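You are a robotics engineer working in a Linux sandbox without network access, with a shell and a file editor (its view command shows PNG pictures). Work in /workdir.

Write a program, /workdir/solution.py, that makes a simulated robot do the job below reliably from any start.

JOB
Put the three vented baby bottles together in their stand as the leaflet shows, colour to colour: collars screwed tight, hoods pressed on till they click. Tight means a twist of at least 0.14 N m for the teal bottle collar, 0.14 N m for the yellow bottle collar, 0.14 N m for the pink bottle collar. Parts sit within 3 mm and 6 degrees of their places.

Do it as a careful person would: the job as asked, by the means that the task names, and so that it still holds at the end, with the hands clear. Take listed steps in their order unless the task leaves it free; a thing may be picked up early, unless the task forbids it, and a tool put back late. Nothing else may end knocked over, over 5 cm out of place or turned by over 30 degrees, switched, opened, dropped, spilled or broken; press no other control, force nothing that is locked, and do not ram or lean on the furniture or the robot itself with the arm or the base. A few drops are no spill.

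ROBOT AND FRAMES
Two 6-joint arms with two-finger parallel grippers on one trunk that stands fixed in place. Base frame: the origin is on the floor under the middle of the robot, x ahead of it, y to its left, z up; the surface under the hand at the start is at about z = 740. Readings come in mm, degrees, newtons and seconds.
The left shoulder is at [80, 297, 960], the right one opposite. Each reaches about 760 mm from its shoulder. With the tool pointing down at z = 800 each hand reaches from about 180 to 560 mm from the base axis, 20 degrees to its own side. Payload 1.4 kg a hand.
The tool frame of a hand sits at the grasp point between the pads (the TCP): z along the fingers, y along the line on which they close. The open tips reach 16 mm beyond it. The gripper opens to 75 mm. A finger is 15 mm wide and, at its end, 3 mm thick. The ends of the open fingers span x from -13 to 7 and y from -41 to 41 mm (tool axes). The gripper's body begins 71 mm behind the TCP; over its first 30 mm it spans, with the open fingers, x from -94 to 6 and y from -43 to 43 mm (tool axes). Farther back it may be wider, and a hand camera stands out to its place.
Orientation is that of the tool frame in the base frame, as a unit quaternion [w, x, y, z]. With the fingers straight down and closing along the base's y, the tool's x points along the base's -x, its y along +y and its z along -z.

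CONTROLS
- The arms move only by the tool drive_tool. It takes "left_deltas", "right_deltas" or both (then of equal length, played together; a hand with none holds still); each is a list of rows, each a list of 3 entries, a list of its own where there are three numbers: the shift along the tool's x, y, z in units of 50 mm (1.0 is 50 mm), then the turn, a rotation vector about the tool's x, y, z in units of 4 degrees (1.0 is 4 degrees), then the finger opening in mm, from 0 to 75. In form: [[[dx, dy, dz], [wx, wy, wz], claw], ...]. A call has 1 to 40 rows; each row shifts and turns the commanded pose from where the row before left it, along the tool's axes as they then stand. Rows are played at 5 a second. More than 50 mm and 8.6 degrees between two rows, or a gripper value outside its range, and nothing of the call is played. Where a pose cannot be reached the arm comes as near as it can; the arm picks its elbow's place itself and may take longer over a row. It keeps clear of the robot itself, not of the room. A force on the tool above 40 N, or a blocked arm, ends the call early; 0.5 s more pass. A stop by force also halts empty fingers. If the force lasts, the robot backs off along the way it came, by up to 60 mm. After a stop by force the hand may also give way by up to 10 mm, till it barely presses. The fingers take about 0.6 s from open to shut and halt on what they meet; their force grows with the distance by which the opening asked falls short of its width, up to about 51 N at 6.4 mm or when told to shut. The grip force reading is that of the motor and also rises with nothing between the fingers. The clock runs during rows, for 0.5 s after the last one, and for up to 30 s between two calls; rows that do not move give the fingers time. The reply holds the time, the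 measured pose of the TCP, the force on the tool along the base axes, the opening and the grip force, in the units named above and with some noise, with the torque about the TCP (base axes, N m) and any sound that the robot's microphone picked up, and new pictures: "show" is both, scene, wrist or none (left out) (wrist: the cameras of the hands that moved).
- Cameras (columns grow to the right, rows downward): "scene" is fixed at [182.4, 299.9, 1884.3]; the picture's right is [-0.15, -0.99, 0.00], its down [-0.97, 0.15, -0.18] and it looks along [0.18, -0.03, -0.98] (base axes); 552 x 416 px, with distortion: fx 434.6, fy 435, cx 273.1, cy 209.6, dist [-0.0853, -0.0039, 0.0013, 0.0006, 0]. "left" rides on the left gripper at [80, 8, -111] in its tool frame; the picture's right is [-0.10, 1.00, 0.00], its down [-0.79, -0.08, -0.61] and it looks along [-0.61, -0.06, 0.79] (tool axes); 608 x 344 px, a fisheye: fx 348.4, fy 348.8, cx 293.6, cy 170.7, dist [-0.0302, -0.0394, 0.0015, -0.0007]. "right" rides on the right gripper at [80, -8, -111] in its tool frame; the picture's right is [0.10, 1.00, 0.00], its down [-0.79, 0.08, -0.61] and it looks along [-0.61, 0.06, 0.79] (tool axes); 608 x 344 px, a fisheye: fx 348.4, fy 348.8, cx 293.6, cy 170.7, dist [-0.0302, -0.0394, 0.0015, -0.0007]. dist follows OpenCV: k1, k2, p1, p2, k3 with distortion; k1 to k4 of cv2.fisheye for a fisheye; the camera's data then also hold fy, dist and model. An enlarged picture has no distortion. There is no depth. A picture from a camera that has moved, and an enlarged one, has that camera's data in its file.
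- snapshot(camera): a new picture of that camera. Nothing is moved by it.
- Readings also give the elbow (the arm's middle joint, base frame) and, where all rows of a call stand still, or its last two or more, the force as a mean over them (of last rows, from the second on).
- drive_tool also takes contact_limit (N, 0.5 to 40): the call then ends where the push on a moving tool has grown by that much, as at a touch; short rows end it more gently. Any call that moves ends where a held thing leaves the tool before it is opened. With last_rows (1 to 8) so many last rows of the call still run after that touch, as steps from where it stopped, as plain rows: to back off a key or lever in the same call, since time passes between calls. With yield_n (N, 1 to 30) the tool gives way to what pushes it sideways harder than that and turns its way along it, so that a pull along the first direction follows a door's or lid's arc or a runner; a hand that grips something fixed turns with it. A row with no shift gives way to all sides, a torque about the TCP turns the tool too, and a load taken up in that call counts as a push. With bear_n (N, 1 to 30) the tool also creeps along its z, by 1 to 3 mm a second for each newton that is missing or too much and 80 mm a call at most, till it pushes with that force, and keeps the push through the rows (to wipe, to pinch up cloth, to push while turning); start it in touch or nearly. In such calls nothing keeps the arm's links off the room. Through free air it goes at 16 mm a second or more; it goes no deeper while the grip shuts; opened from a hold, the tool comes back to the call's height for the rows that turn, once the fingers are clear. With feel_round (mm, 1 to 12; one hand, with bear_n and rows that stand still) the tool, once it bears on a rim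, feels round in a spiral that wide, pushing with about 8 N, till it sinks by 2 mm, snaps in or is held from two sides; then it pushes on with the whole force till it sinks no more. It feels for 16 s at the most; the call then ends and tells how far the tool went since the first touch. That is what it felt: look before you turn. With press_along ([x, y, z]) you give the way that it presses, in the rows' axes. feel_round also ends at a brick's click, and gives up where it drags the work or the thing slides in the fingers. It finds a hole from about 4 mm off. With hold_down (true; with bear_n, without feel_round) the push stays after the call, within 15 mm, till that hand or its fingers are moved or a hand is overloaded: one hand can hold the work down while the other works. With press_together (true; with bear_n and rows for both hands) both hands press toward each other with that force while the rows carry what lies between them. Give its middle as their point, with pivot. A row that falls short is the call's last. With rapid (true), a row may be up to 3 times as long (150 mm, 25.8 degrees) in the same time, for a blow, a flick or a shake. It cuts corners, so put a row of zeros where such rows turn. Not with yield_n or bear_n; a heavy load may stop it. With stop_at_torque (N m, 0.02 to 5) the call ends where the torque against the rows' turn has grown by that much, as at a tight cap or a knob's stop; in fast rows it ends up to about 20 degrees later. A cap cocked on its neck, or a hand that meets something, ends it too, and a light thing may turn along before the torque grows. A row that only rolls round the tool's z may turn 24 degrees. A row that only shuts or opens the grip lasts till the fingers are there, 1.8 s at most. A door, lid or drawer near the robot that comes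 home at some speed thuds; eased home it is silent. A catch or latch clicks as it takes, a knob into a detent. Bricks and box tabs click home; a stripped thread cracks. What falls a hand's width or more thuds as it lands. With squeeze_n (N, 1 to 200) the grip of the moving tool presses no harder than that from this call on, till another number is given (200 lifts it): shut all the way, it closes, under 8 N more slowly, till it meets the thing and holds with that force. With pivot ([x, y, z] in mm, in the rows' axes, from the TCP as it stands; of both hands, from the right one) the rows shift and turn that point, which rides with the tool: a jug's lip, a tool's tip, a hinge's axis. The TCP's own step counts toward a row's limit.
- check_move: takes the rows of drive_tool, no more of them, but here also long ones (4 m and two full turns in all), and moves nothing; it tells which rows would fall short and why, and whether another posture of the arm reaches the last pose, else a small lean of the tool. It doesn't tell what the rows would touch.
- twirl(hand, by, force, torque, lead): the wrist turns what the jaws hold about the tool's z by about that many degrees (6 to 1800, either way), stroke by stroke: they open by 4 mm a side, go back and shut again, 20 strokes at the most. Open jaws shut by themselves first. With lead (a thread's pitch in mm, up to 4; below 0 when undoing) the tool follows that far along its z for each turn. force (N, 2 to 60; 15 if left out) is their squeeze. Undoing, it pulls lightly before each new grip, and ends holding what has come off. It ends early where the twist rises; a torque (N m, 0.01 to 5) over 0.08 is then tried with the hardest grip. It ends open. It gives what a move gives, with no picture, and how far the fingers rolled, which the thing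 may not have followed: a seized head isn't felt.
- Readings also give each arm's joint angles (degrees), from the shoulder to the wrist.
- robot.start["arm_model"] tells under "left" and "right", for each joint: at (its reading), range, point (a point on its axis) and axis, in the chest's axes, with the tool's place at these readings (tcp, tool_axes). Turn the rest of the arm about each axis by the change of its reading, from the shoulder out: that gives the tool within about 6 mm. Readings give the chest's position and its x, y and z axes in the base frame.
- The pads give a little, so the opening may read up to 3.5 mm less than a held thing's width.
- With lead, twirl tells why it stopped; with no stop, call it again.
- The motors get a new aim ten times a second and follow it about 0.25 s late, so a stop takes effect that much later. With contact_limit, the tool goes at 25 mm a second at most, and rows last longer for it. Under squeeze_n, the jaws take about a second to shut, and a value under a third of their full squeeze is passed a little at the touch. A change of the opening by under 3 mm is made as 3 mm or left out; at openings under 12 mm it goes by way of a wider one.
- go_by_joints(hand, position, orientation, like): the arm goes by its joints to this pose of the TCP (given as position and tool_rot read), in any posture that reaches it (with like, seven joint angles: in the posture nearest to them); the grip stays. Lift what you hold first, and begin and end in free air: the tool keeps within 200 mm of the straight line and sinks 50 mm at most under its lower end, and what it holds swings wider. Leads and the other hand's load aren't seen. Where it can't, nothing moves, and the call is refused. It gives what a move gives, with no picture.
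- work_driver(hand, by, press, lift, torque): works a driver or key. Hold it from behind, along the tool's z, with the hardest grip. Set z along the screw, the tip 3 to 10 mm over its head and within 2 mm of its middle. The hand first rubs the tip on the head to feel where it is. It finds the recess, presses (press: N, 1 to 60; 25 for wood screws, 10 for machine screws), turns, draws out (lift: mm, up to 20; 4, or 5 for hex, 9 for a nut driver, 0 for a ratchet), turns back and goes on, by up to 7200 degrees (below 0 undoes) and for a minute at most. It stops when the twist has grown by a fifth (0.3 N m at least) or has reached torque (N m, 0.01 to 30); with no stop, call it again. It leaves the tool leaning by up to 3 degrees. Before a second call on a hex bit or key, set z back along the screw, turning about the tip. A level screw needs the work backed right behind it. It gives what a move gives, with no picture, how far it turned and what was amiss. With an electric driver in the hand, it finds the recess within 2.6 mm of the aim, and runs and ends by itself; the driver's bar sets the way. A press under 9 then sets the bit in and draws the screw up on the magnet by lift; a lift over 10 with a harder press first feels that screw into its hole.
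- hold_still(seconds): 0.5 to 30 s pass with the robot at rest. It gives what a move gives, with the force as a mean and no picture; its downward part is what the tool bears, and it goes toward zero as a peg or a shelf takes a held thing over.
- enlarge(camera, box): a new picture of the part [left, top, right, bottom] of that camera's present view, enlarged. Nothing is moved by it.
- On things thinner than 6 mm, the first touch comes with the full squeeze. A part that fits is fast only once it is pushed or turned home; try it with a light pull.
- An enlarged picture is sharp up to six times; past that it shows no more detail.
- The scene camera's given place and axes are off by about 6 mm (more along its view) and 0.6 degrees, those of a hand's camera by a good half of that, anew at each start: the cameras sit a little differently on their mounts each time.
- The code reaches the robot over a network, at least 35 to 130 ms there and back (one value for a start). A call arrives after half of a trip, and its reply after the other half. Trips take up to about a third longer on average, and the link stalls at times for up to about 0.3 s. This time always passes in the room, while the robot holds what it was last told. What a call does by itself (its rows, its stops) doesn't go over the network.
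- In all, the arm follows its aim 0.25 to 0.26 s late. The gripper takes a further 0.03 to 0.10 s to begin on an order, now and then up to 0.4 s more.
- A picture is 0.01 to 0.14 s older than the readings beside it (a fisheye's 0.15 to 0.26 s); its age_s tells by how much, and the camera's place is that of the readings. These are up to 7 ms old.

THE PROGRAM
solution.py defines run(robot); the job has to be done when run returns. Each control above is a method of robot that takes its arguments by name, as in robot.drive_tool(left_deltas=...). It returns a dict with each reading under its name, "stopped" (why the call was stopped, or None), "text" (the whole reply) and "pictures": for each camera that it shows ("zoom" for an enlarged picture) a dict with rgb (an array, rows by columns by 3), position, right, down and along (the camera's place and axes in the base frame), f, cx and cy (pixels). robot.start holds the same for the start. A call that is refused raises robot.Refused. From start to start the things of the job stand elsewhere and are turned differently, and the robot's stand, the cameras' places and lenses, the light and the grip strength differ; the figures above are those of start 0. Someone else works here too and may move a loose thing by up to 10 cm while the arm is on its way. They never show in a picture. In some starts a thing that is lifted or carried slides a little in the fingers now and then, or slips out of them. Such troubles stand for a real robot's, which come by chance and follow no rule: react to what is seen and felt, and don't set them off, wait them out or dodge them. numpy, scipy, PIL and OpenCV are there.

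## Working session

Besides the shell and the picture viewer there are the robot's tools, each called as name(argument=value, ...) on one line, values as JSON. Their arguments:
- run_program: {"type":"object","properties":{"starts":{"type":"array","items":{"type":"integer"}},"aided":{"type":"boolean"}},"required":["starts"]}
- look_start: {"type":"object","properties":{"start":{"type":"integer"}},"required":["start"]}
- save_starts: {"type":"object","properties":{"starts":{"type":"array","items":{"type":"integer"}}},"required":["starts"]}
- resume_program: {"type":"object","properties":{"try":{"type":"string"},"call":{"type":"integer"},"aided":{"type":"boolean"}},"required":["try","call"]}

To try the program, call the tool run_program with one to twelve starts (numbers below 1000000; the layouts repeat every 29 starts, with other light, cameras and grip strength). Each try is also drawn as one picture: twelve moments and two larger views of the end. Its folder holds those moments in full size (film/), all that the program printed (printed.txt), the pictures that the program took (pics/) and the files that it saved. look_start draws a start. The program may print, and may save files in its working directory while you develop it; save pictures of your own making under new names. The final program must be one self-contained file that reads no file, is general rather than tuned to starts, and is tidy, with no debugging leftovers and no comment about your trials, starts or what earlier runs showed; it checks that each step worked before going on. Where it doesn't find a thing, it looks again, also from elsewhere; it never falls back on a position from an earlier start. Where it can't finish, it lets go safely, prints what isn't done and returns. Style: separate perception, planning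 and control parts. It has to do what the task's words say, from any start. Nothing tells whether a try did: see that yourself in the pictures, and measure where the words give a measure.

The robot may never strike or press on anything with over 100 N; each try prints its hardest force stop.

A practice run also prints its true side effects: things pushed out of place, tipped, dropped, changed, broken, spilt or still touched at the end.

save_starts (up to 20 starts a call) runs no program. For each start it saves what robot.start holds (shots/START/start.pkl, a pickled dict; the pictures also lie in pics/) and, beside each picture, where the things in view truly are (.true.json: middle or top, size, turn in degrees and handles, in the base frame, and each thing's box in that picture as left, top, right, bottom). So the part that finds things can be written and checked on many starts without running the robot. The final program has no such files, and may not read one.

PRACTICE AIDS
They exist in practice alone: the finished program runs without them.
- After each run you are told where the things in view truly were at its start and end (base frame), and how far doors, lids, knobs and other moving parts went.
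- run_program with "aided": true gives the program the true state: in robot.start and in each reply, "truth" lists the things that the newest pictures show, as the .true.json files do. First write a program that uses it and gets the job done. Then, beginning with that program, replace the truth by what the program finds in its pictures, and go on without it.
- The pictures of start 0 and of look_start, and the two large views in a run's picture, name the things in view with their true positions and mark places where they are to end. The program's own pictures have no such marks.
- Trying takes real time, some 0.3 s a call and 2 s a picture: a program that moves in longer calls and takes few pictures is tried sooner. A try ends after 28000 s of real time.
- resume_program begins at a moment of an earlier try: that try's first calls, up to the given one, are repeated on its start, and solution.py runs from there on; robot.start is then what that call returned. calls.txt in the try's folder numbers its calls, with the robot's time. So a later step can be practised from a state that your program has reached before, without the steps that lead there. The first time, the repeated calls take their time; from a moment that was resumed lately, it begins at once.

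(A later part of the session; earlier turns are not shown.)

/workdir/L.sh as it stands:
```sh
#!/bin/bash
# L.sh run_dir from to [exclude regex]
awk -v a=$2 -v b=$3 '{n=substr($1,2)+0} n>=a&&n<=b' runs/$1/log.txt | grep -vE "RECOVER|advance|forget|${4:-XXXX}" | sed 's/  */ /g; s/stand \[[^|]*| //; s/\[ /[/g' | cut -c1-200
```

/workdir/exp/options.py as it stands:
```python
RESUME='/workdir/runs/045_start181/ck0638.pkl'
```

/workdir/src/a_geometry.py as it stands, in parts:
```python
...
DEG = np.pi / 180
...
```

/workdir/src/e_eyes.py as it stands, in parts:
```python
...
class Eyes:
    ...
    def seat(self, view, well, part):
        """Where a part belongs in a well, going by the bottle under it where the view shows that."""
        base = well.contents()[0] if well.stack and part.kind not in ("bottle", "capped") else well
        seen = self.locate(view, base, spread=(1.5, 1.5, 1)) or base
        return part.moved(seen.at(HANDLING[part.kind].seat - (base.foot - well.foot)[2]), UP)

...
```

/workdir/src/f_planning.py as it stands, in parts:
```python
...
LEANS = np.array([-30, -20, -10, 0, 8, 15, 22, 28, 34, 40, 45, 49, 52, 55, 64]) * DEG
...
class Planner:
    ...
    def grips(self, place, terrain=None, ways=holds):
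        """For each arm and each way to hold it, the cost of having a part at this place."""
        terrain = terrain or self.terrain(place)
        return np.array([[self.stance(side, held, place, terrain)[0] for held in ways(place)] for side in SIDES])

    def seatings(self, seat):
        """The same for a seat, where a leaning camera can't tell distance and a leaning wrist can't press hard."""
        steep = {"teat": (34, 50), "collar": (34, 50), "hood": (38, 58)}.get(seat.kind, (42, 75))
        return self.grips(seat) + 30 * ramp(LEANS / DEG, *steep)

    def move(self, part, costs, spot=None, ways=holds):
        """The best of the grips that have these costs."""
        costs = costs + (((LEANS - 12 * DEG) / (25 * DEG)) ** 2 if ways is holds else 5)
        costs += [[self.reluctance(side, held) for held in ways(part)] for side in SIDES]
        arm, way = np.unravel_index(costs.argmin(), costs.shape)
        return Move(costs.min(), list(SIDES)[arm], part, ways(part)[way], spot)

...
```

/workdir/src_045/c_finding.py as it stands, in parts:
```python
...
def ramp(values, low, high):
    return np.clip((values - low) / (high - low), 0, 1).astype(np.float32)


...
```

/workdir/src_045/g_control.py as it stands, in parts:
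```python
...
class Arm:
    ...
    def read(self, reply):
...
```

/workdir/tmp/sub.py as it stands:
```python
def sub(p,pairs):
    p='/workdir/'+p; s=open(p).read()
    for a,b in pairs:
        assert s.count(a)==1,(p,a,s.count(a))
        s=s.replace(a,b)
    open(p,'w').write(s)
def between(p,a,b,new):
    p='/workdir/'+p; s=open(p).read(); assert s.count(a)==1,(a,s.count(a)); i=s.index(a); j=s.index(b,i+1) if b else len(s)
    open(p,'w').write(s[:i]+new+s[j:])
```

```bash
cd /workdir && ./L.sh 046_start181 638 850 "settle|orbit" | cut -c1-170 | head -90
```

```text
#638 0s PICK Move(56 left teat@[312.3 227. 757.4] ax[-54.6 -5. -16.6] lean-105 teat@[370. -119. 758.9] ax[0. 54.5 -17.7])
#643 1303s locate teat q0.95 n82 d [-1.1 0.5 3.6] ax [-52.1 -5.7] 
#646 1309s reloc teat q0.92 n123 ray/side/up [0.5 -0.4 -0.5] elbow 138 
#648 1312s gap 31.6 crept [0.5 0.3 -0. ]
#649 1314s PUT_DOWN left teat@[370. -119. 758.9] ax[0. 54.5 -17.7]
#651 1320s held q [40 45 45 42 47] d [0. 0. 0.] ang 0.0 
#653 1323s held q [46 49 45 49 44] d [0. 0. 0.] ang 0.0 
#656 1329s note teat@[371. -120. 758.9] ax[0. 54.5 -17.7] (3,)
#656 1329s PICK Move(20 left teat@[371. -120. 758.9] ax[0. 54.5 -17.7] lean-60 teat@[362.9 -107.1 749.5] ax[20.3 20.3 49.6])
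#665 1353s reloc teat q0.00 n0 ray/side/up [0. 0. 0.] elbow 117 UNUSED
#667 1356s gap 28.8 crept [1.5 -1.4 1.9]
#668 1358s PUT_DOWN left teat@[362.9 -107.1 749.5] ax[20.3 20.3 49.6]
#670 1364s held q [43 47 39 47 34] d [0. 0. 0.] ang 0.0 
#672 1367s held q [40 43 35 31 41] d [0. 0. 0.] ang 0.0 
#675 1374s note teat@[363.7 -106.9 740. ] (3,)
#675 1374s PICK Move(0 left teat@[363.7 -106.9 740. ] lean15 )
#682 1387s reloc teat q0.79 n137 ray/side/up [1. 0.7 -0.7] elbow 57 
#684 1390s gap 25.1 crept [-0.9 -1. 0.1]
#685 1392s INSERT left pink well@[442.4 297. 739.9]
#689 1403s sight teat lean 16 est [2.3 -0.1 26.2] tilt [-0.4 -0.1] ERR [0.2 -0.3 -0.8] truetilt 1 q93
#691 1405s sight teat lean 16 est [1.6 0.4 11.9] tilt [-0. -0.2] ERR [0.7 -0.8 -1.1] truetilt 1 q97
#693 1408s sight teat lean 16 est [1.9 0.4 12.2] tilt [-0.3 -0.1] ERR [1. -0.7 -0.8] truetilt 1 q99
#695 1411s sight teat lean 16 est [-0.5 0. 2.6] tilt [1. 0.1] ERR [-0.1 -0.9 -0.4] truetilt 0 q94
#695 1411s lowered True F [-2.4 0.1 1.7]
#698 1416s onseat teat q0.82 n83 d [0.1 -0.3 1.2] ax [0.2 -0. ] 
#698 1416s truth: tube [452 284 827] t0 z784.0 | teat [452 284 878] t0 z858.0 | bottle [451 284 802] t0 z748.0
#698 1416s PICK Move(12 left pink collar@[380.4 2.9 764.8] ax[-40.5 -40.5 0. ] lean52 pink collar@[370. -60. 740.])
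#705 1435s reloc collar q0.60 n162 ray/side/up [-0.1 -0.6 0.8] elbow 72 
#707 1438s gap 49.0 crept [-0.1 0.3 0.1]
#708 1441s PUT_DOWN left pink collar@[370. -60. 740.]
#710 1447s held q [72 77 73 75 52] d [-0.2 0.2 -0.1] ang 0.5 
#715 1457s note pink collar@[372. -60.8 740. ] (3,)
#715 1457s PICK Move(0 left pink collar@[372. -60.8 740. ] lean15 )
#727 1482s reloc collar q0.86 n164 ray/side/up [-0.9 0.1 -0.1] elbow 72 
#729 1485s gap 49.0 crept [-0.3 -0.5 0.1]
#730 1487s INSERT left pink well@[442.6 296.8 739.9]
#731 1491s [drive_tool] ['heard: thud', 'stopped in row 7 (left hand): the held thing left the tool; the commanded pose is now the measured one']
#731 1491s >>> Trying again: stopped in row 7 (left hand): the held thing left the tool; the commanded pose is now the measured one.
#733 1493s SEARCH [pink collar]
#735 1495s note pink collar@[329.7 -3.3 760.2] (0.9863013625144958,)
#735 1495s onseat pink collar q0.00 n0 d [0. 0. 0.] ax [0. 0.] FAILED
#737 1502s searched; missing []
#737 1502s PICK Move(48 right pink collar@[330. -3. 760.2] lean150 pink collar@[370. -70. 764.6] ax[0. 57.3 0. ])
#746 1547s reloc collar q0.93 n150 ray/side/up [-0.6 -0.1 -0.6] elbow 112 
#748 1550s gap 49.0 crept [0.4 -0.2 0. ]
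#749 1552s PUT_DOWN right pink collar@[370. -70. 764.6] ax[0. 57.3 0. ]
#751 1560s held q [69 70 66 71 73] d [-0.5 0.1 0.3] ang 2.6 
#753 1563s held q [68 71 67 67 67] d [-0.1 -0.2 -0. ] ang 2.3 
#756 1570s note pink collar@[370.9 -68.6 764.6] ax[0. 57.3 0. ] (3,)
#756 1570s PICK Move(11 left pink collar@[370.9 -68.6 764.6] ax[0. 57.3 0. ] lean-30 )
#762 1590s locate pink collar q0.82 n155 d [-0. -3.2 -0.8] ax [0.3 57.2] 
#768 1603s reloc collar q0.31 n105 ray/side/up [6.6 4.3 2.5] elbow 130 UNUSED
#770 1606s gap 49.0 crept [0.9 -0.7 1. ]
#771 1608s INSERT left pink well@[442.5 297. 739.9]
#774 1618s held q [60 77 86 82 84] d [1.4 -0.1 0.2] ang 2.7 
#776 1623s held q [63 60 63 60 56] d [0.4 0.2 -0.7] ang 7.3 
#776 1623s locate pink bottle q0.47 n33 d [-1.5 -3. -0.3] 
#776 1623s sight collar lean 38 est [0.1 1.1 63.4] tilt [-0.7 -7.7] ERR [-0.6 0.5 -2.7] truetilt 2 q63
#778 1626s held q [68 68 68 57 63] d [0.3 0.2 -0.7] ang 3.6 
#778 1626s locate pink bottle q0.57 n14 d [7.8 0.4 0. ] FAILED
#778 1626s sight collar lean 42 est [-0.1 1. 17.5] tilt [1.7 -3.5] ERR [0.6 -0.5 -2.5] truetilt 6 q69
#781 1632s held q [67 62 68 68 52] d [0. -0.1 -0. ] ang 1.2 
#781 1632s sight collar lean 42 est [0.2 2.3 17.6] tilt [0.3 -5.3] ERR [-1.8 -1.6 -2.4] truetilt 6 q69
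#785 1640s held q [66 68 66 70 54] d [0.6 0.1 -0.4] ang 2.7 
#785 1640s locate pink bottle q0.50 n38 d [5.5 -1.5 -0.4] 
#785 1640s sight collar lean 44 est [3.4 2.7 9.3] tilt [0.7 -5. ] ERR [-0.2 0.1 -3.7] truetilt 5 q71
#785 1640s lowered False F [-2.8 1. 5.4]
#787 1642s held q [68 66 71 68 55] d [0.3 -0.2 -0.2] ang 2.0 
#787 1642s sight collar lean 44 est [-1.6 0.4 19.3] tilt [-0.1 -2. ] ERR [-1.7 0.1 -2.6] truetilt 8 q72
#789 1646s held q [69 66 61 61 69] d [0. 0.1 -0.1] ang 0.8 
#789 1646s locate pink bottle q0.90 n10 d [6.1 -6.1 0.2] FAILED
#789 1646s sight collar lean 44 est [1.9 2.3 19.6] tilt [-0.9 -3.8] ERR [0.2 -1. -1.4] truetilt 8 q70
#792 1651s sight collar lean 44 est [0.8 -0.4 0.8] tilt [-0.2 -1. ] ERR [0.8 -0.6 -2.2] truetilt 9 q77
#792 1651s lowered True F [-1.9 0.2 1.8]
#795 1656s locate pink bottle q0.82 n65 d [-2.3 4.9 -0.2] 
#795 1656s onseat pink collar q0.91 n137 d [0.1 -1.1 -1.2] ax [0.2 0.7] 
#795 1656s truth: tube [451 283 827] t0 z784.0 | teat [451 284 878] t0 z858.0 | bottle [451 284 802] t0 z748.0 | collar [451 284 859] t0 z849.0
#795 1656s RUN_DOWN pink well@[442.6 296.9 739.8]
#804 1675s reloc collar q0.82 n125 ray/side/up [0.7 0.4 0. ] elbow 93 
#806 1677s gap 49.0 crept [-0.2 -0.4 0.1]
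#812 1696s gap 49.0 crept [0. 0.2 -0. ]
#818 1715s gap 48.7 crept [0.3 -0. 0.2]
#824 1733s gap 49.0 crept [-0.2 0. 0.1]
#829 1746s collar height 103.6
#829 1746s PICK Move(1 left pink capped@[442.9 296.8 747.8] lean15 ) pink well@[442.9 296.8 739.8]
#840 1768s reloc capped q0.73 n236 ray/side/up [0.8 0.6 -0.5] elbow 99 
#842 1771s gap 49.0 crept [-0. -0.1 0. ]
#843 1773s TIGHTEN left
```

```bash
cd /workdir && cat > tmp/e49.py <<'E'
exec(open('tmp/sub.py').read())
between('src/f_planning.py','    def seatings(self, seat):','    def move(self, part','''    def seatings(self, seat):
        """The same for a seat. Leaning far out, a camera can't tell distance and a wrist can't press hard;
        leaning back, the part hides its seat."""
        steep = {"teat": (34, 50), "collar": (34, 50), "hood": (38, 58)}.get(seat.kind, (42, 75))
        return self.grips(seat) + 30 * ramp(LEANS / DEG, *steep) + 30 * ramp(-LEANS / DEG, 3, 28)

''')
E
python3 tmp/e49.py; : > exp/options.py; ./dev.sh
```

```text
built 2497
```

run_program(starts=[269,395,435,441,474,506,538,568], aided=true)

```text
start 269: the program ran to its end; ended at 2802 s after 1187 calls; force stops 0; side effects: fb teat1 on the floor; picture: runs/047_start269/film.png
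truly, at the start (base frame, mm): bottle stand middle [380.0, 82.0, 756.0], turned -135.0 degrees; teal vented bottle middle [309.0, 255.0, 794.0], turned 156.0 degrees; vent tube middle [497.0, 463.0, 783.0], turned -175.0 degrees; latex teat middle [602.0, -24.0, 760.0], turned 178.0 degrees; yellow vented bottle middle [616.0, 281.0, 794.0], turned 0.0 degrees; vent tube middle [457.0, 548.0, 783.0], turned 83.0 degrees; latex teat middle [452.0, -114.0, 760.0], turned -105.0 degrees; pink vented bottle middle [406.0, 318.0, 794.0], turned 163.0 degrees; vent tube middle [636.0, 481.0, 783.0], turned -3.0 degrees; latex teat middle [385.0, -146.0, 760.0], turned -1.0 degrees; teal bottle collar middle [524.0, 262.0, 750.0], turned 58.0 degrees; teal teat hood middle [586.0, 63.0, 762.0], turned -77.0 degrees; yellow bottle collar middle [302.0, -218.0, 750.0], turned 111.0 degrees; yellow teat hood middle [428.0, -323.0, 762.0], turned 50.0 degrees; pink bottle collar middle [611.0, -98.0, 750.0], turned -63.0 degrees; pink teat hood middle [509.0, -227.0, 762.0], turned 150.0 degrees
truly, at the end (base frame, mm): bottle stand middle [380.0, 82.0, 756.0], turned -134.0 degrees; teal vented bottle middle [437.0, 139.0, 802.0], turned 103.0 degrees; yellow vented bottle middle [379.0, 82.0, 802.0], turned -59.0 degrees; vent tube middle [437.0, 140.0, 827.0], turned -34.0 degrees; latex teat middle [379.0, 81.0, 878.0], turned -145.0 degrees; pink vented bottle middle [324.0, 24.0, 802.0], turned 68.0 degrees; vent tube middle [324.0, 24.0, 827.0], turned -66.0 degrees; latex teat middle [437.0, 139.0, 878.0], turned -48.0 degrees; teal bottle collar middle [437.0, 139.0, 855.0], turned -172.0 degrees; teal teat hood middle [586.0, 63.0, 762.0], turned -77.0 degrees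; yellow bottle collar middle [379.0, 82.0, 855.0], turned -123.0 degrees; yellow teat hood middle [428.0, -323.0, 762.0], turned 50.0 degrees; pink bottle collar middle [495.0, -9.0, 750.0], turned -45.0 degrees; pink teat hood middle [509.0, -227.0, 762.0], turned 150.0 degrees
Trying again: the teat doesn't sit right.
Trying again: no teat is to be seen.
Trying again: there is no way to take the teat where it seems to be.
Trying again: no teat is to be seen.
Trying again: no teat is to be seen.
Trying again: no teat is to be seen.
Trying again: there is no way to take the teat where it seems to be.
Trying again: there is no way to take the teat where it seems to be.
Trying again: no teat is to be seen.
Trying again: no teat is to be seen.
Trying again: no teat is to be seen.
Trying again: the teat is not where it was.
Trying again: no teat is to be seen.
Trying again: no teat is to be seen.
Trying again: no teat is to be seen.
Trying again: no teat is to be seen.
Trying again: the teat is not where it was.
Trying again: the teat is not where it was.
Trying again: no teat is to be seen.
Trying again: the teat is not where it was.
Trying again: no teat is to be seen.
Trying again: the teat is not where it was.
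Trying again: the teat is not where it was.
Trying again: the teat is not where it was.
Trying again: no teat is to be seen.
Stopping: the teats take too many tries
Not done: pink teat, pink collar, teal hood, yellow hood, pink hood.

start 395: the program ran to its end; ended at 1943 s after 925 calls; force stops 0; side effects: none; picture: runs/047_start395/film.png
truly, at the start (base frame, mm): bottle stand middle [626.0, 160.0, 756.0], turned -84.0 degrees; teal vented bottle middle [454.0, 459.0, 794.0], turned 58.0 degrees; vent tube middle [479.0, 303.0, 783.0], turned 139.0 degrees; latex teat middle [412.0, -36.0, 760.0], turned 118.0 degrees; yellow vented bottle middle [391.0, 271.0, 794.0], turned 117.0 degrees; vent tube middle [481.0, 235.0, 783.0], turned 85.0 degrees; latex teat middle [519.0, 8.0, 760.0], turned 24.0 degrees; pink vented bottle middle [500.0, 376.0, 794.0], turned -2.0 degrees; vent tube middle [479.0, 598.0, 783.0], turned -130.0 degrees; latex teat middle [395.0, 144.0, 760.0], turned -105.0 degrees; teal bottle collar middle [413.0, -152.0, 750.0], turned 29.0 degrees; teal teat hood middle [565.0, -75.0, 762.0], turned 174.0 degrees; yellow bottle collar middle [485.0, 170.0, 750.0], turned -174.0 degrees; yellow teat hood middle [658.0, -37.0, 762.0], turned -155.0 degrees; pink bottle collar middle [750.0, -184.0, 750.0], turned -128.0 degrees; pink teat hood middle [418.0, -277.0, 762.0], turned 31.0 degrees
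truly, at the end (base frame, mm): bottle stand middle [625.0, 160.0, 756.0], turned -83.0 degrees; teal vented bottle middle [616.0, 239.0, 802.0], turned -99.0 degrees; vent tube middle [634.0, 82.0, 827.0], turned 35.0 degrees; latex teat middle [616.0, 240.0, 878.0], turned 33.0 degrees; yellow vented bottle middle [624.0, 161.0, 802.0], turned 23.0 degrees; vent tube middle [616.0, 240.0, 827.0], turned -26.0 degrees; latex teat middle [623.0, 160.0, 878.0], turned -39.0 degrees; pink vented bottle middle [634.0, 82.0, 802.0], turned -117.0 degrees; vent tube middle [623.0, 161.0, 827.0], turned 114.0 degrees; teal bottle collar middle [616.0, 239.0, 855.0], turned 145.0 degrees; teal teat hood middle [616.0, 239.0, 881.0], turned 179.0 degrees; yellow bottle collar middle [624.0, 161.0, 855.0], turned -64.0 degrees; yellow teat hood middle [624.0, 161.0, 881.0], turned -108.0 degrees; pink bottle collar middle [634.0, 82.0, 855.0], turned 20.0 degrees; pink teat hood middle [634.0, 82.0, 881.0], turned 98.0 degrees
Trying again: the vent doesn't sit right.
All three bottles are put together.

start 435: the program ran to its end; ended at 1382 s after 669 calls; force stops 0; side effects: none; picture: runs/047_start435/film.png
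truly, at the start (base frame, mm): bottle stand middle [444.0, 245.0, 756.0], turned 85.0 degrees; teal vented bottle middle [423.0, 639.0, 794.0], turned 60.0 degrees; vent tube middle [626.0, 656.0, 783.0], turned 173.0 degrees; latex teat middle [300.0, 27.0, 760.0], turned 37.0 degrees; yellow vented bottle middle [299.0, 465.0, 794.0], turned 74.0 degrees; vent tube middle [582.0, 455.0, 783.0], turned 102.0 degrees; latex teat middle [329.0, 170.0, 760.0], turned -167.0 degrees; pink vented bottle middle [424.0, 497.0, 794.0], turned -78.0 degrees; vent tube middle [335.0, 330.0, 783.0], turned -121.0 degrees; latex teat middle [255.0, 128.0, 760.0], turned 61.0 degrees; teal bottle collar middle [252.0, -136.0, 750.0], turned -161.0 degrees; teal teat hood middle [594.0, 290.0, 762.0], turned -146.0 degrees; yellow bottle collar middle [385.0, 6.0, 750.0], turned -10.0 degrees; yellow teat hood middle [650.0, 23.0, 762.0], turned 76.0 degrees; pink bottle collar middle [436.0, -94.0, 750.0], turned -128.0 degrees; pink teat hood middle [570.0, 56.0, 762.0], turned -10.0 degrees
truly, at the end (base frame, mm): bottle stand middle [443.0, 245.0, 756.0], turned 85.0 degrees; teal vented bottle middle [436.0, 165.0, 802.0], turned -101.0 degrees; vent tube middle [437.0, 165.0, 827.0], turned 80.0 degrees; latex teat middle [450.0, 326.0, 878.0], turned 6.0 degrees; yellow vented bottle middle [443.0, 245.0, 802.0], turned -82.0 degrees; vent tube middle [443.0, 246.0, 827.0], turned 29.0 degrees; pink vented bottle middle [450.0, 326.0, 802.0], turned -165.0 degrees; vent tube middle [450.0, 326.0, 827.0], turned 173.0 degrees; teal bottle collar middle [436.0, 165.0, 855.0], turned -5.0 degrees; teal teat hood middle [436.0, 165.0, 881.0], turned -157.0 degrees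; yellow bottle collar middle [443.0, 245.0, 855.0], turned 150.0 degrees; yellow teat hood middle [443.0, 245.0, 881.0], turned 94.0 degrees; pink bottle collar middle [450.0, 326.0, 855.0], turned 34.0 degrees; pink teat hood middle [450.0, 326.0, 881.0], turned 8.0 degrees
All three bottles are put together.

start 441: the program ran to its end; ended at 1517 s after 698 calls; force stops 0; side effects: none; picture: runs/047_start441/film.png
truly, at the start (base frame, mm): bottle stand middle [334.0, 43.0, 756.0], turned -96.0 degrees; teal vented bottle middle [318.0, 252.0, 794.0], turned 128.0 degrees; vent tube middle [557.0, 259.0, 783.0], turned -14.0 degrees; latex teat middle [318.0, -253.0, 760.0], turned -5.0 degrees; yellow vented bottle middle [332.0, 352.0, 794.0], turned 96.0 degrees; vent tube middle [375.0, 474.0, 783.0], turned -129.0 degrees; latex teat middle [525.0, -222.0, 760.0], turned 70.0 degrees; pink vented bottle middle [460.0, 233.0, 794.0], turned -101.0 degrees; vent tube middle [618.0, 408.0, 783.0], turned -70.0 degrees; latex teat middle [748.0, -180.0, 760.0], turned -108.0 degrees; teal bottle collar middle [526.0, -84.0, 750.0], turned -22.0 degrees; teal teat hood middle [296.0, -189.0, 762.0], turned -95.0 degrees; yellow bottle collar middle [647.0, -135.0, 750.0], turned 162.0 degrees; yellow teat hood middle [472.0, 37.0, 762.0], turned 179.0 degrees; pink bottle collar middle [425.0, -164.0, 750.0], turned 173.0 degrees; pink teat hood middle [431.0, -292.0, 762.0], turned 166.0 degrees
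truly, at the end (base frame, mm): bottle stand middle [333.0, 43.0, 756.0], turned -96.0 degrees; teal vented bottle middle [342.0, 123.0, 802.0], turned 20.0 degrees; vent tube middle [333.0, 44.0, 827.0], turned -111.0 degrees; latex teat middle [333.0, 44.0, 878.0], turned 20.0 degrees; yellow vented bottle middle [333.0, 44.0, 802.0], turned -29.0 degrees; vent tube middle [343.0, 123.0, 827.0], turned 108.0 degrees; latex teat middle [343.0, 123.0, 878.0], turned 44.0 degrees; pink vented bottle middle [324.0, -36.0, 802.0], turned 152.0 degrees; vent tube middle [325.0, -36.0, 827.0], turned 167.0 degrees; latex teat middle [325.0, -36.0, 878.0], turned -162.0 degrees; teal bottle collar middle [342.0, 123.0, 855.0], turned 131.0 degrees; teal teat hood middle [342.0, 123.0, 881.0], turned -82.0 degrees; yellow bottle collar middle [333.0, 44.0, 855.0], turned -46.0 degrees; yellow teat hood middle [333.0, 44.0, 881.0], turned 173.0 degrees; pink bottle collar middle [324.0, -36.0, 855.0], turned -27.0 degrees; pink teat hood middle [324.0, -36.0, 881.0], turned -119.0 degrees
All three bottles are put together.

start 474: the program ran to its end; ended at 1495 s after 734 calls; force stops 0; side effects: none; picture: runs/047_start474/film.png
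truly, at the start (base frame, mm): bottle stand middle [484.0, 90.0, 756.0], turned -90.0 degrees; teal vented bottle middle [432.0, 384.0, 794.0], turned 23.0 degrees; vent tube middle [607.0, 292.0, 783.0], turned -138.0 degrees; latex teat middle [315.0, -150.0, 760.0], turned 62.0 degrees; yellow vented bottle middle [298.0, 325.0, 794.0], turned 60.0 degrees; vent tube middle [611.0, 144.0, 783.0], turned 145.0 degrees; latex teat middle [314.0, -349.0, 760.0], turned -173.0 degrees; pink vented bottle middle [472.0, 280.0, 794.0], turned 69.0 degrees; vent tube middle [562.0, 416.0, 755.0], turned -101.0 degrees; latex teat middle [366.0, 66.0, 760.0], turned 2.0 degrees; teal bottle collar middle [372.0, -262.0, 750.0], turned 11.0 degrees; teal teat hood middle [524.0, -278.0, 762.0], turned 165.0 degrees; yellow bottle collar middle [335.0, 180.0, 750.0], turned 84.0 degrees; yellow teat hood middle [609.0, -51.0, 762.0], turned 101.0 degrees; pink bottle collar middle [388.0, -66.0, 750.0], turned -172.0 degrees; pink teat hood middle [702.0, -247.0, 762.0], turned 89.0 degrees
truly, at the end (base frame, mm): bottle stand middle [483.0, 90.0, 756.0], turned -90.0 degrees; teal vented bottle middle [483.0, 169.0, 802.0], turned -112.0 degrees; vent tube middle [483.0, 10.0, 827.0], turned -151.0 degrees; latex teat middle [483.0, 170.0, 878.0], turned 28.0 degrees; yellow vented bottle middle [483.0, 89.0, 802.0], turned -66.0 degrees; vent tube middle [484.0, 170.0, 827.0], turned 90.0 degrees; latex teat middle [484.0, 88.0, 878.0], turned -119.0 degrees; pink vented bottle middle [482.0, 9.0, 802.0], turned -36.0 degrees; vent tube middle [483.0, 88.0, 827.0], turned -163.0 degrees; latex teat middle [482.0, 10.0, 878.0], turned -30.0 degrees; teal bottle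 collar middle [483.0, 169.0, 855.0], turned 172.0 degrees; teal teat hood middle [483.0, 169.0, 881.0], turned -135.0 degrees; yellow bottle collar middle [483.0, 89.0, 855.0], turned 173.0 degrees; yellow teat hood middle [483.0, 89.0, 881.0], turned 118.0 degrees; pink bottle collar middle [482.0, 9.0, 855.0], turned -24.0 degrees; pink teat hood middle [482.0, 9.0, 881.0], turned 142.0 degrees
All three bottles are put together.

start 506: the program ran to its end; ended at 1411 s after 691 calls; force stops 0; side effects: none; picture: runs/047_start506/film.png
truly, at the start (base frame, mm): bottle stand middle [445.0, 149.0, 756.0], turned -92.0 degrees; teal vented bottle middle [253.0, 502.0, 794.0], turned -16.0 degrees; vent tube middle [547.0, 553.0, 783.0], turned -88.0 degrees; latex teat middle [259.0, 49.0, 760.0], turned 84.0 degrees; yellow vented bottle middle [560.0, 88.0, 794.0], turned -46.0 degrees; vent tube middle [405.0, 357.0, 783.0], turned -149.0 degrees; latex teat middle [509.0, -228.0, 760.0], turned -113.0 degrees; pink vented bottle middle [328.0, 276.0, 794.0], turned 175.0 degrees; vent tube middle [462.0, 440.0, 783.0], turned -175.0 degrees; latex teat middle [374.0, -273.0, 760.0], turned -86.0 degrees; teal bottle collar middle [342.0, 81.0, 750.0], turned -53.0 degrees; teal teat hood middle [301.0, -220.0, 762.0], turned -169.0 degrees; yellow bottle collar middle [403.0, -86.0, 750.0], turned 69.0 degrees; yellow teat hood middle [553.0, -110.0, 762.0], turned -56.0 degrees; pink bottle collar middle [250.0, -58.0, 750.0], turned -141.0 degrees; pink teat hood middle [411.0, -190.0, 762.0], turned 11.0 degrees
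truly, at the end (base frame, mm): bottle stand middle [444.0, 149.0, 756.0], turned -92.0 degrees; teal vented bottle middle [446.0, 229.0, 802.0], turned -101.0 degrees; vent tube middle [441.0, 68.0, 827.0], turned 155.0 degrees; latex teat middle [446.0, 230.0, 878.0], turned 82.0 degrees; yellow vented bottle middle [444.0, 148.0, 802.0], turned -144.0 degrees; vent tube middle [447.0, 230.0, 827.0], turned 128.0 degrees; latex teat middle [443.0, 148.0, 878.0], turned -135.0 degrees; pink vented bottle middle [441.0, 68.0, 802.0], turned 66.0 degrees; vent tube middle [443.0, 148.0, 827.0], turned 83.0 degrees; latex teat middle [441.0, 68.0, 878.0], turned -143.0 degrees; teal bottle collar middle [446.0, 229.0, 855.0], turned 148.0 degrees; teal teat hood middle [446.0, 229.0, 881.0], turned -114.0 degrees; yellow bottle collar middle [444.0, 148.0, 855.0], turned -158.0 degrees; yellow teat hood middle [444.0, 148.0, 881.0], turned -24.0 degrees; pink bottle collar middle [441.0, 68.0, 855.0], turned 15.0 degrees; pink teat hood middle [441.0, 68.0, 881.0], turned 31.0 degrees
All three bottles are put together.

start 538: the program ran to its end; ended at 1586 s after 747 calls; force stops 0; side effects: none; picture: runs/047_start538/film.png
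truly, at the start (base frame, mm): bottle stand middle [499.0, -73.0, 756.0], turned -130.0 degrees; teal vented bottle middle [654.0, 292.0, 794.0], turned 163.0 degrees; vent tube middle [439.0, 311.0, 783.0], turned 28.0 degrees; latex teat middle [266.0, 127.0, 760.0], turned 101.0 degrees; yellow vented bottle middle [378.0, 178.0, 794.0], turned 15.0 degrees; vent tube middle [296.0, 324.0, 783.0], turned -78.0 degrees; latex teat middle [279.0, -277.0, 760.0], turned -63.0 degrees; pink vented bottle middle [509.0, 105.0, 794.0], turned 175.0 degrees; vent tube middle [235.0, 206.0, 783.0], turned -72.0 degrees; latex teat middle [289.0, -49.0, 760.0], turned -172.0 degrees; teal bottle collar middle [450.0, -310.0, 750.0], turned 67.0 degrees; teal teat hood middle [265.0, -362.0, 762.0], turned 52.0 degrees; yellow bottle collar middle [564.0, -260.0, 750.0], turned -35.0 degrees; yellow teat hood middle [605.0, -379.0, 762.0], turned 47.0 degrees; pink bottle collar middle [458.0, -451.0, 750.0], turned 15.0 degrees; pink teat hood middle [263.0, -198.0, 762.0], turned -3.0 degrees
truly, at the end (base frame, mm): bottle stand middle [498.0, -72.0, 756.0], turned -130.0 degrees; teal vented bottle middle [550.0, -11.0, 802.0], turned 59.0 degrees; vent tube middle [550.0, -12.0, 827.0], turned -101.0 degrees; latex teat middle [550.0, -11.0, 878.0], turned -49.0 degrees; yellow vented bottle middle [498.0, -72.0, 802.0], turned -51.0 degrees; vent tube middle [446.0, -134.0, 827.0], turned -146.0 degrees; latex teat middle [446.0, -133.0, 878.0], turned -171.0 degrees; pink vented bottle middle [446.0, -133.0, 802.0], turned 101.0 degrees; vent tube middle [498.0, -73.0, 827.0], turned 174.0 degrees; latex teat middle [498.0, -73.0, 878.0], turned 105.0 degrees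; teal bottle collar middle [550.0, -11.0, 855.0], turned -164.0 degrees; teal teat hood middle [550.0, -11.0, 881.0], turned 166.0 degrees; yellow bottle collar middle [498.0, -72.0, 855.0], turned 128.0 degrees; yellow teat hood middle [498.0, -72.0, 881.0], turned 78.0 degrees; pink bottle collar middle [446.0, -133.0, 855.0], turned 174.0 degrees; pink teat hood middle [446.0, -133.0, 881.0], turned -38.0 degrees
All three bottles are put together.

start 568: the program ran to its end; ended at 1385 s after 677 calls; force stops 0; side effects: fb teat3 on the floor; picture: runs/047_start568/film.png
truly, at the start (base frame, mm): bottle stand middle [405.0, 267.0, 756.0], turned -178.0 degrees; teal vented bottle middle [465.0, 424.0, 794.0], turned 157.0 degrees; vent tube middle [433.0, 573.0, 783.0], turned 62.0 degrees; latex teat middle [385.0, -30.0, 760.0], turned 21.0 degrees; yellow vented bottle middle [297.0, 94.0, 794.0], turned 109.0 degrees; vent tube middle [654.0, 550.0, 783.0], turned -71.0 degrees; latex teat middle [600.0, 160.0, 760.0], turned -63.0 degrees; pink vented bottle middle [630.0, 245.0, 794.0], turned 41.0 degrees; vent tube middle [398.0, 122.0, 783.0], turned -164.0 degrees; latex teat middle [465.0, -176.0, 760.0], turned -16.0 degrees; teal bottle collar middle [544.0, -162.0, 750.0], turned -8.0 degrees; teal teat hood middle [500.0, 13.0, 762.0], turned -174.0 degrees; yellow bottle collar middle [479.0, 132.0, 750.0], turned 100.0 degrees; yellow teat hood middle [630.0, -23.0, 762.0], turned -2.0 degrees; pink bottle collar middle [317.0, -187.0, 750.0], turned 30.0 degrees; pink teat hood middle [480.0, -300.0, 762.0], turned 135.0 degrees
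truly, at the end (base frame, mm): bottle stand middle [405.0, 267.0, 756.0], turned -178.0 degrees; teal vented bottle middle [484.0, 270.0, 802.0], turned 78.0 degrees; vent tube middle [403.0, 266.0, 827.0], turned -38.0 degrees; yellow vented bottle middle [404.0, 267.0, 802.0], turned 96.0 degrees; vent tube middle [325.0, 262.0, 827.0], turned 147.0 degrees; pink vented bottle middle [325.0, 263.0, 802.0], turned -57.0 degrees; vent tube middle [484.0, 270.0, 827.0], turned 162.0 degrees; teal bottle collar middle [484.0, 270.0, 855.0], turned -170.0 degrees; teal teat hood middle [484.0, 270.0, 881.0], turned -143.0 degrees; yellow bottle collar middle [404.0, 267.0, 855.0], turned -122.0 degrees; yellow teat hood middle [404.0, 267.0, 881.0], turned 15.0 degrees; pink bottle collar middle [325.0, 263.0, 855.0], turned -155.0 degrees; pink teat hood middle [325.0, 263.0, 881.0], turned -159.0 degrees
All three bottles are put together.
```

```bash
cd /workdir; grep -nE "PICK|INSERT|RUN_DOWN|TIGHTEN|heard|truth:|lowered|>>>" runs/047_start568/log.txt | sed 's/  */ /g' | cut -c1-190 | awk -F'#' '{split($2,a," "); if(a[1]>185 && a[1]<600) print}' | cut -d: -f2-
```

```text
#191 377s INSERT left teal well@[487.4 284.5 739.8]
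#202 396s lowered True F [-0.2 0.3 1.7]
#205 401s truth: bottle [485 271 802] t0 z748.0 | teat [484 271 878] t0 z858.0 | tube [485 271 827] t0 z784.0
#205 401s PICK Move(0 left teat@[603.3 175.8 740.1] lean22 )
#216 420s INSERT left yellow well@[407.7 280.6 739.9]
#228 442s lowered True F [-2. 0.4 3.5]
#231 447s truth: stand [405 267 756] t0 z740.0 | tube [405 268 827] t0 z784.0 | bottle [405 268 802] t0 z748.0 | teat [405 268 878] t0 z858.0
#231 447s PICK Move(3 left teat@[ 471.3 -161.1 739.9] lean34 )
#242 469s INSERT left pink well@[328.2 276.7 739.9]
#252 488s lowered True F [-0.3 0.2 0.5]
#255 492s truth: tube [325 262 827] t0 z784.0 | bottle [325 263 802] t0 z748.0 | teat [325 262 878] t0 z858.0
#255 492s PICK Move(3 left yellow collar@[482.4 146.2 740. ] lean15 )
#267 515s INSERT left yellow well@[407.4 280.7 739.9]
#279 537s lowered True F [-3.4 0.1 1. ]
#282 541s truth: stand [405 267 756] t0 z740.0 | tube [404 268 827] t0 z784.0 | bottle [404 268 802] t0 z748.0 | teat [404 268 878] t0 z858.0 | collar [404 268 859] t0 z849.0
#282 541s RUN_DOWN yellow well@[407.8 281. 739.9]
#317 632s PICK Move(0 left yellow capped@[407.6 280.8 747.8] lean15 ) yellow well@[407.6 280.8 739.8]
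#327 649s TIGHTEN left
#344 689s INSERT left yellow well@[407.6 280.8 739.8]
#345 695s [drive_tool] ['heard: thud, thud, thud, thud']
#347 699s [drive_tool] ['heard: thud']
#355 710s lowered True F [2.2 0.4 6.9]
#358 716s truth: stand [405 267 756] t0 z740.0 | tube [405 268 827] t0 z784.0 | bottle [405 268 802] t0 z748.0 | teat [405 268 878] t0 z858.0 | collar [405 268 855] t0 z844.0
#358 716s PICK Move(3 left pink collar@[ 324.3 -173.1 740.2] lean22 )
#369 737s INSERT left pink well@[327.8 276.5 739.9]
#381 761s lowered True F [-3.1 1.3 2.9]
#384 766s truth: tube [323 264 827] t0 z784.0 | bottle [324 264 802] t0 z748.0 | collar [324 264 859] t0 z849.0
#384 766s RUN_DOWN pink well@[327.8 276.5 739.8]
#417 850s PICK Move(0 left pink capped@[328.1 276.6 747.9] lean15 ) pink well@[328.1 276.6 739.9]
#427 869s TIGHTEN left
#444 910s INSERT left pink well@[328.1 276.7 739.9]
#455 930s lowered True F [ 0.9 -0.5 8.5]
#458 936s truth: tube [326 264 827] t0 z784.0 | bottle [326 263 802] t0 z748.0 | collar [326 263 855] t0 z844.0
#458 936s PICK Move(6 right teal collar@[ 550.2 -146.5 740. ] lean15 teal collar@[310. 0. 740.])
#477 976s PICK Move(0 left teal collar@[309.9 -0.2 740. ] lean15 )
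#489 1002s INSERT left teal well@[486.4 283.8 739.7]
#499 1020s lowered True F [-2.8 0. 0.6]
#502 1025s truth: bottle [484 271 802] t0 z748.0 | teat [483 271 878] t0 z858.0 | tube [484 271 827] t0 z784.0 | collar [484 271 859] t0 z849.0
#502 1025s RUN_DOWN teal well@[486.5 283.8 739.8]
#541 1120s PICK Move(0 left teal capped@[486.5 283.9 747.8] lean15 ) teal well@[486.5 283.9 739.8]
#553 1143s TIGHTEN left
#571 1185s INSERT left teal well@[486.5 284. 739.7]
#582 1206s lowered True F [3.4 0.2 4. ]
#585 1212s truth: bottle [485 270 802] t0 z748.0 | teat [485 271 878] t0 z858.0 | tube [485 271 827] t0 z784.0 | collar [485 270 855] t0 z844.0
#585 1212s PICK Move(0 left teal hood@[503.5 26.8 739.9] lean22 )
#596 1231s INSERT left teal well@[486.8 283.9 739.7]
```

```bash
cd /workdir && n=$(grep -m1 ">>>" runs/047_start269/log.txt | sed 's/#\([0-9]*\).*/\1/'); ./L.sh 047_start269 $((n-45)) $((n+12)) | cut -c1-190
```

```text
#496 1070s settle x2 step mm [-0.9 -0.7 -0.5]
#497 1070s reloc collar q0.83 n159 ray/side/up [-0.1 1.9 0.1] elbow 63 
#499 1073s gap 48.6 crept [0.1 -0.1 0. ]
#500 1075s INSERT right pink well@[322.4 17. 739.9]
#504 1083s locate pink bottle q0.57 n23 d [5.2 3.2 -0.1] FAILED
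#504 1083s sight collar lean 34 est [-1. 0.1 62.1] tilt [0.2 0.1] ERR [0.2 -1.5 0.1] truetilt 0 q99
#506 1086s sight collar lean 34 est [-2.2 2.2 14.2] tilt [0.3 -0. ] ERR [-0.3 -0.2 0.3] truetilt 0 q98
#507 1089s settle x1 step mm [0.3 8.3 0.6]
#508 1089s sight collar lean 34 est [2.2 0.2 16.4] tilt [-0.8 -0.1] ERR [-0.2 -0.3 0.4] truetilt 1 q97
#510 1092s sight collar lean 34 est [0.2 0.2 4.4] tilt [0.7 -0.1] ERR [-0.3 1. -0.5] truetilt 0 q97
#510 1092s lowered False F [-1.8 -1.1 1.6]
#512 1095s sight collar lean 34 est [-2.5 0.3 19.8] tilt [0.7 0. ] ERR [-0.4 -0.7 -0.2] truetilt 0 q89
#513 1098s settle x1 step mm [0.2 14.2 -0.1]
#514 1098s sight collar lean 34 est [3.5 0.2 22. ] tilt [-0.7 0.2] ERR [-0.3 0. 0.1] truetilt 1 q82
#515 1101s settle x1 step mm [-0.3 14.1 -0.5]
#517 1103s locate pink bottle q0.76 n78 d [2.4 0.5 0.7] 
#517 1103s sight collar lean 34 est [-0. 0.3 4.3] tilt [0.9 0.1] ERR [-1.3 0.5 -0.7] truetilt 1 q96
#517 1103s lowered False F [-0.2 -1.6 3.1]
#519 1106s sight collar lean 34 est [-2.2 0.7 20.4] tilt [0.4 0. ] ERR [-0.2 -0.3 0.4] truetilt 0 q84
#521 1111s settle x2 step mm [0.5 13.9 -0.3]
#522 1111s sight collar lean 34 est [1.8 0.8 22. ] tilt [-0.5 0.1] ERR [0.1 -0.4 0.1] truetilt 1 q78
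#523 1114s settle x1 step mm [0.2 14.7 -0.2]
#525 1116s sight collar lean 33 est [-0.5 0. 4.6] tilt [1.3 0.1] ERR [-1.1 -0.6 -0.3] truetilt 1 q99
#525 1116s lowered False F [-1.5 -1.4 2. ]
#527 1119s sight collar lean 33 est [-1.9 0.7 20.5] tilt [0.5 0. ] ERR [-0.4 0.5 -0.4] truetilt 0 q85
#528 1122s settle x1 step mm [0.2 15.6 -0.5]
#529 1122s sight collar lean 33 est [4. 0.4 23.7] tilt [-1.1 0.1] ERR [-1.2 0.4 -0.2] truetilt 1 q80
#530 1125s settle x1 step mm [-0.3 16.5 0.5]
#532 1127s sight collar lean 36 est [2.4 0.5 7.7] tilt [3.7 0.3] ERR [-0.6 0.3 -0.2] truetilt 3 q91
#532 1127s lowered False F [-1.9 -3. 4. ]
#534 1132s onseat teat q0.40 n81 d [-0.3 -1.4 -2. ] ax [-8.8 -7.9] FAILED
#536 1135s onseat teat q0.41 n74 d [-0.3 -0.4 -1.8] ax [0.5 -0.1] FAILED
#538 1138s onseat teat q0.46 n74 d [-0.4 -0.1 -1.8] ax [-0.1 -0.4] FAILED
#539 1143s [drive_tool] ['heard: thud']
#540 1143s onseat teat q0.46 n74 d [-0.2 -0. -1.3] ax [-2.3 3.1] FAILED
#541 1143s onseat vent q0.87 n65 d [0. -0.3 0.1] ax [-0. -0.5] 
#541 1143s truth: bottle [324 24 802] t0 z748.0 | tube [324 24 827] t0 z784.0
#541 1143s truth: bottle [324 24 802] t0 z748.0 | tube [324 24 827] t0 z784.0
#541 1143s >>> Trying again: the teat doesn't sit right.
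#542 1145s SEARCH [teat]
#544 1148s onseat teat q0.62 n29 d [-0.6 0.1 -3.6] ax [3.3 4.8] FAILED
#546 1154s onseat teat q0.65 n26 d [-3.3 -2.3 -1.4] ax [7.4 -0.7] FAILED
#548 1160s onseat teat q0.39 n74 d [-2. 0.7 -0.9] ax [0.3 -0.4] FAILED
```

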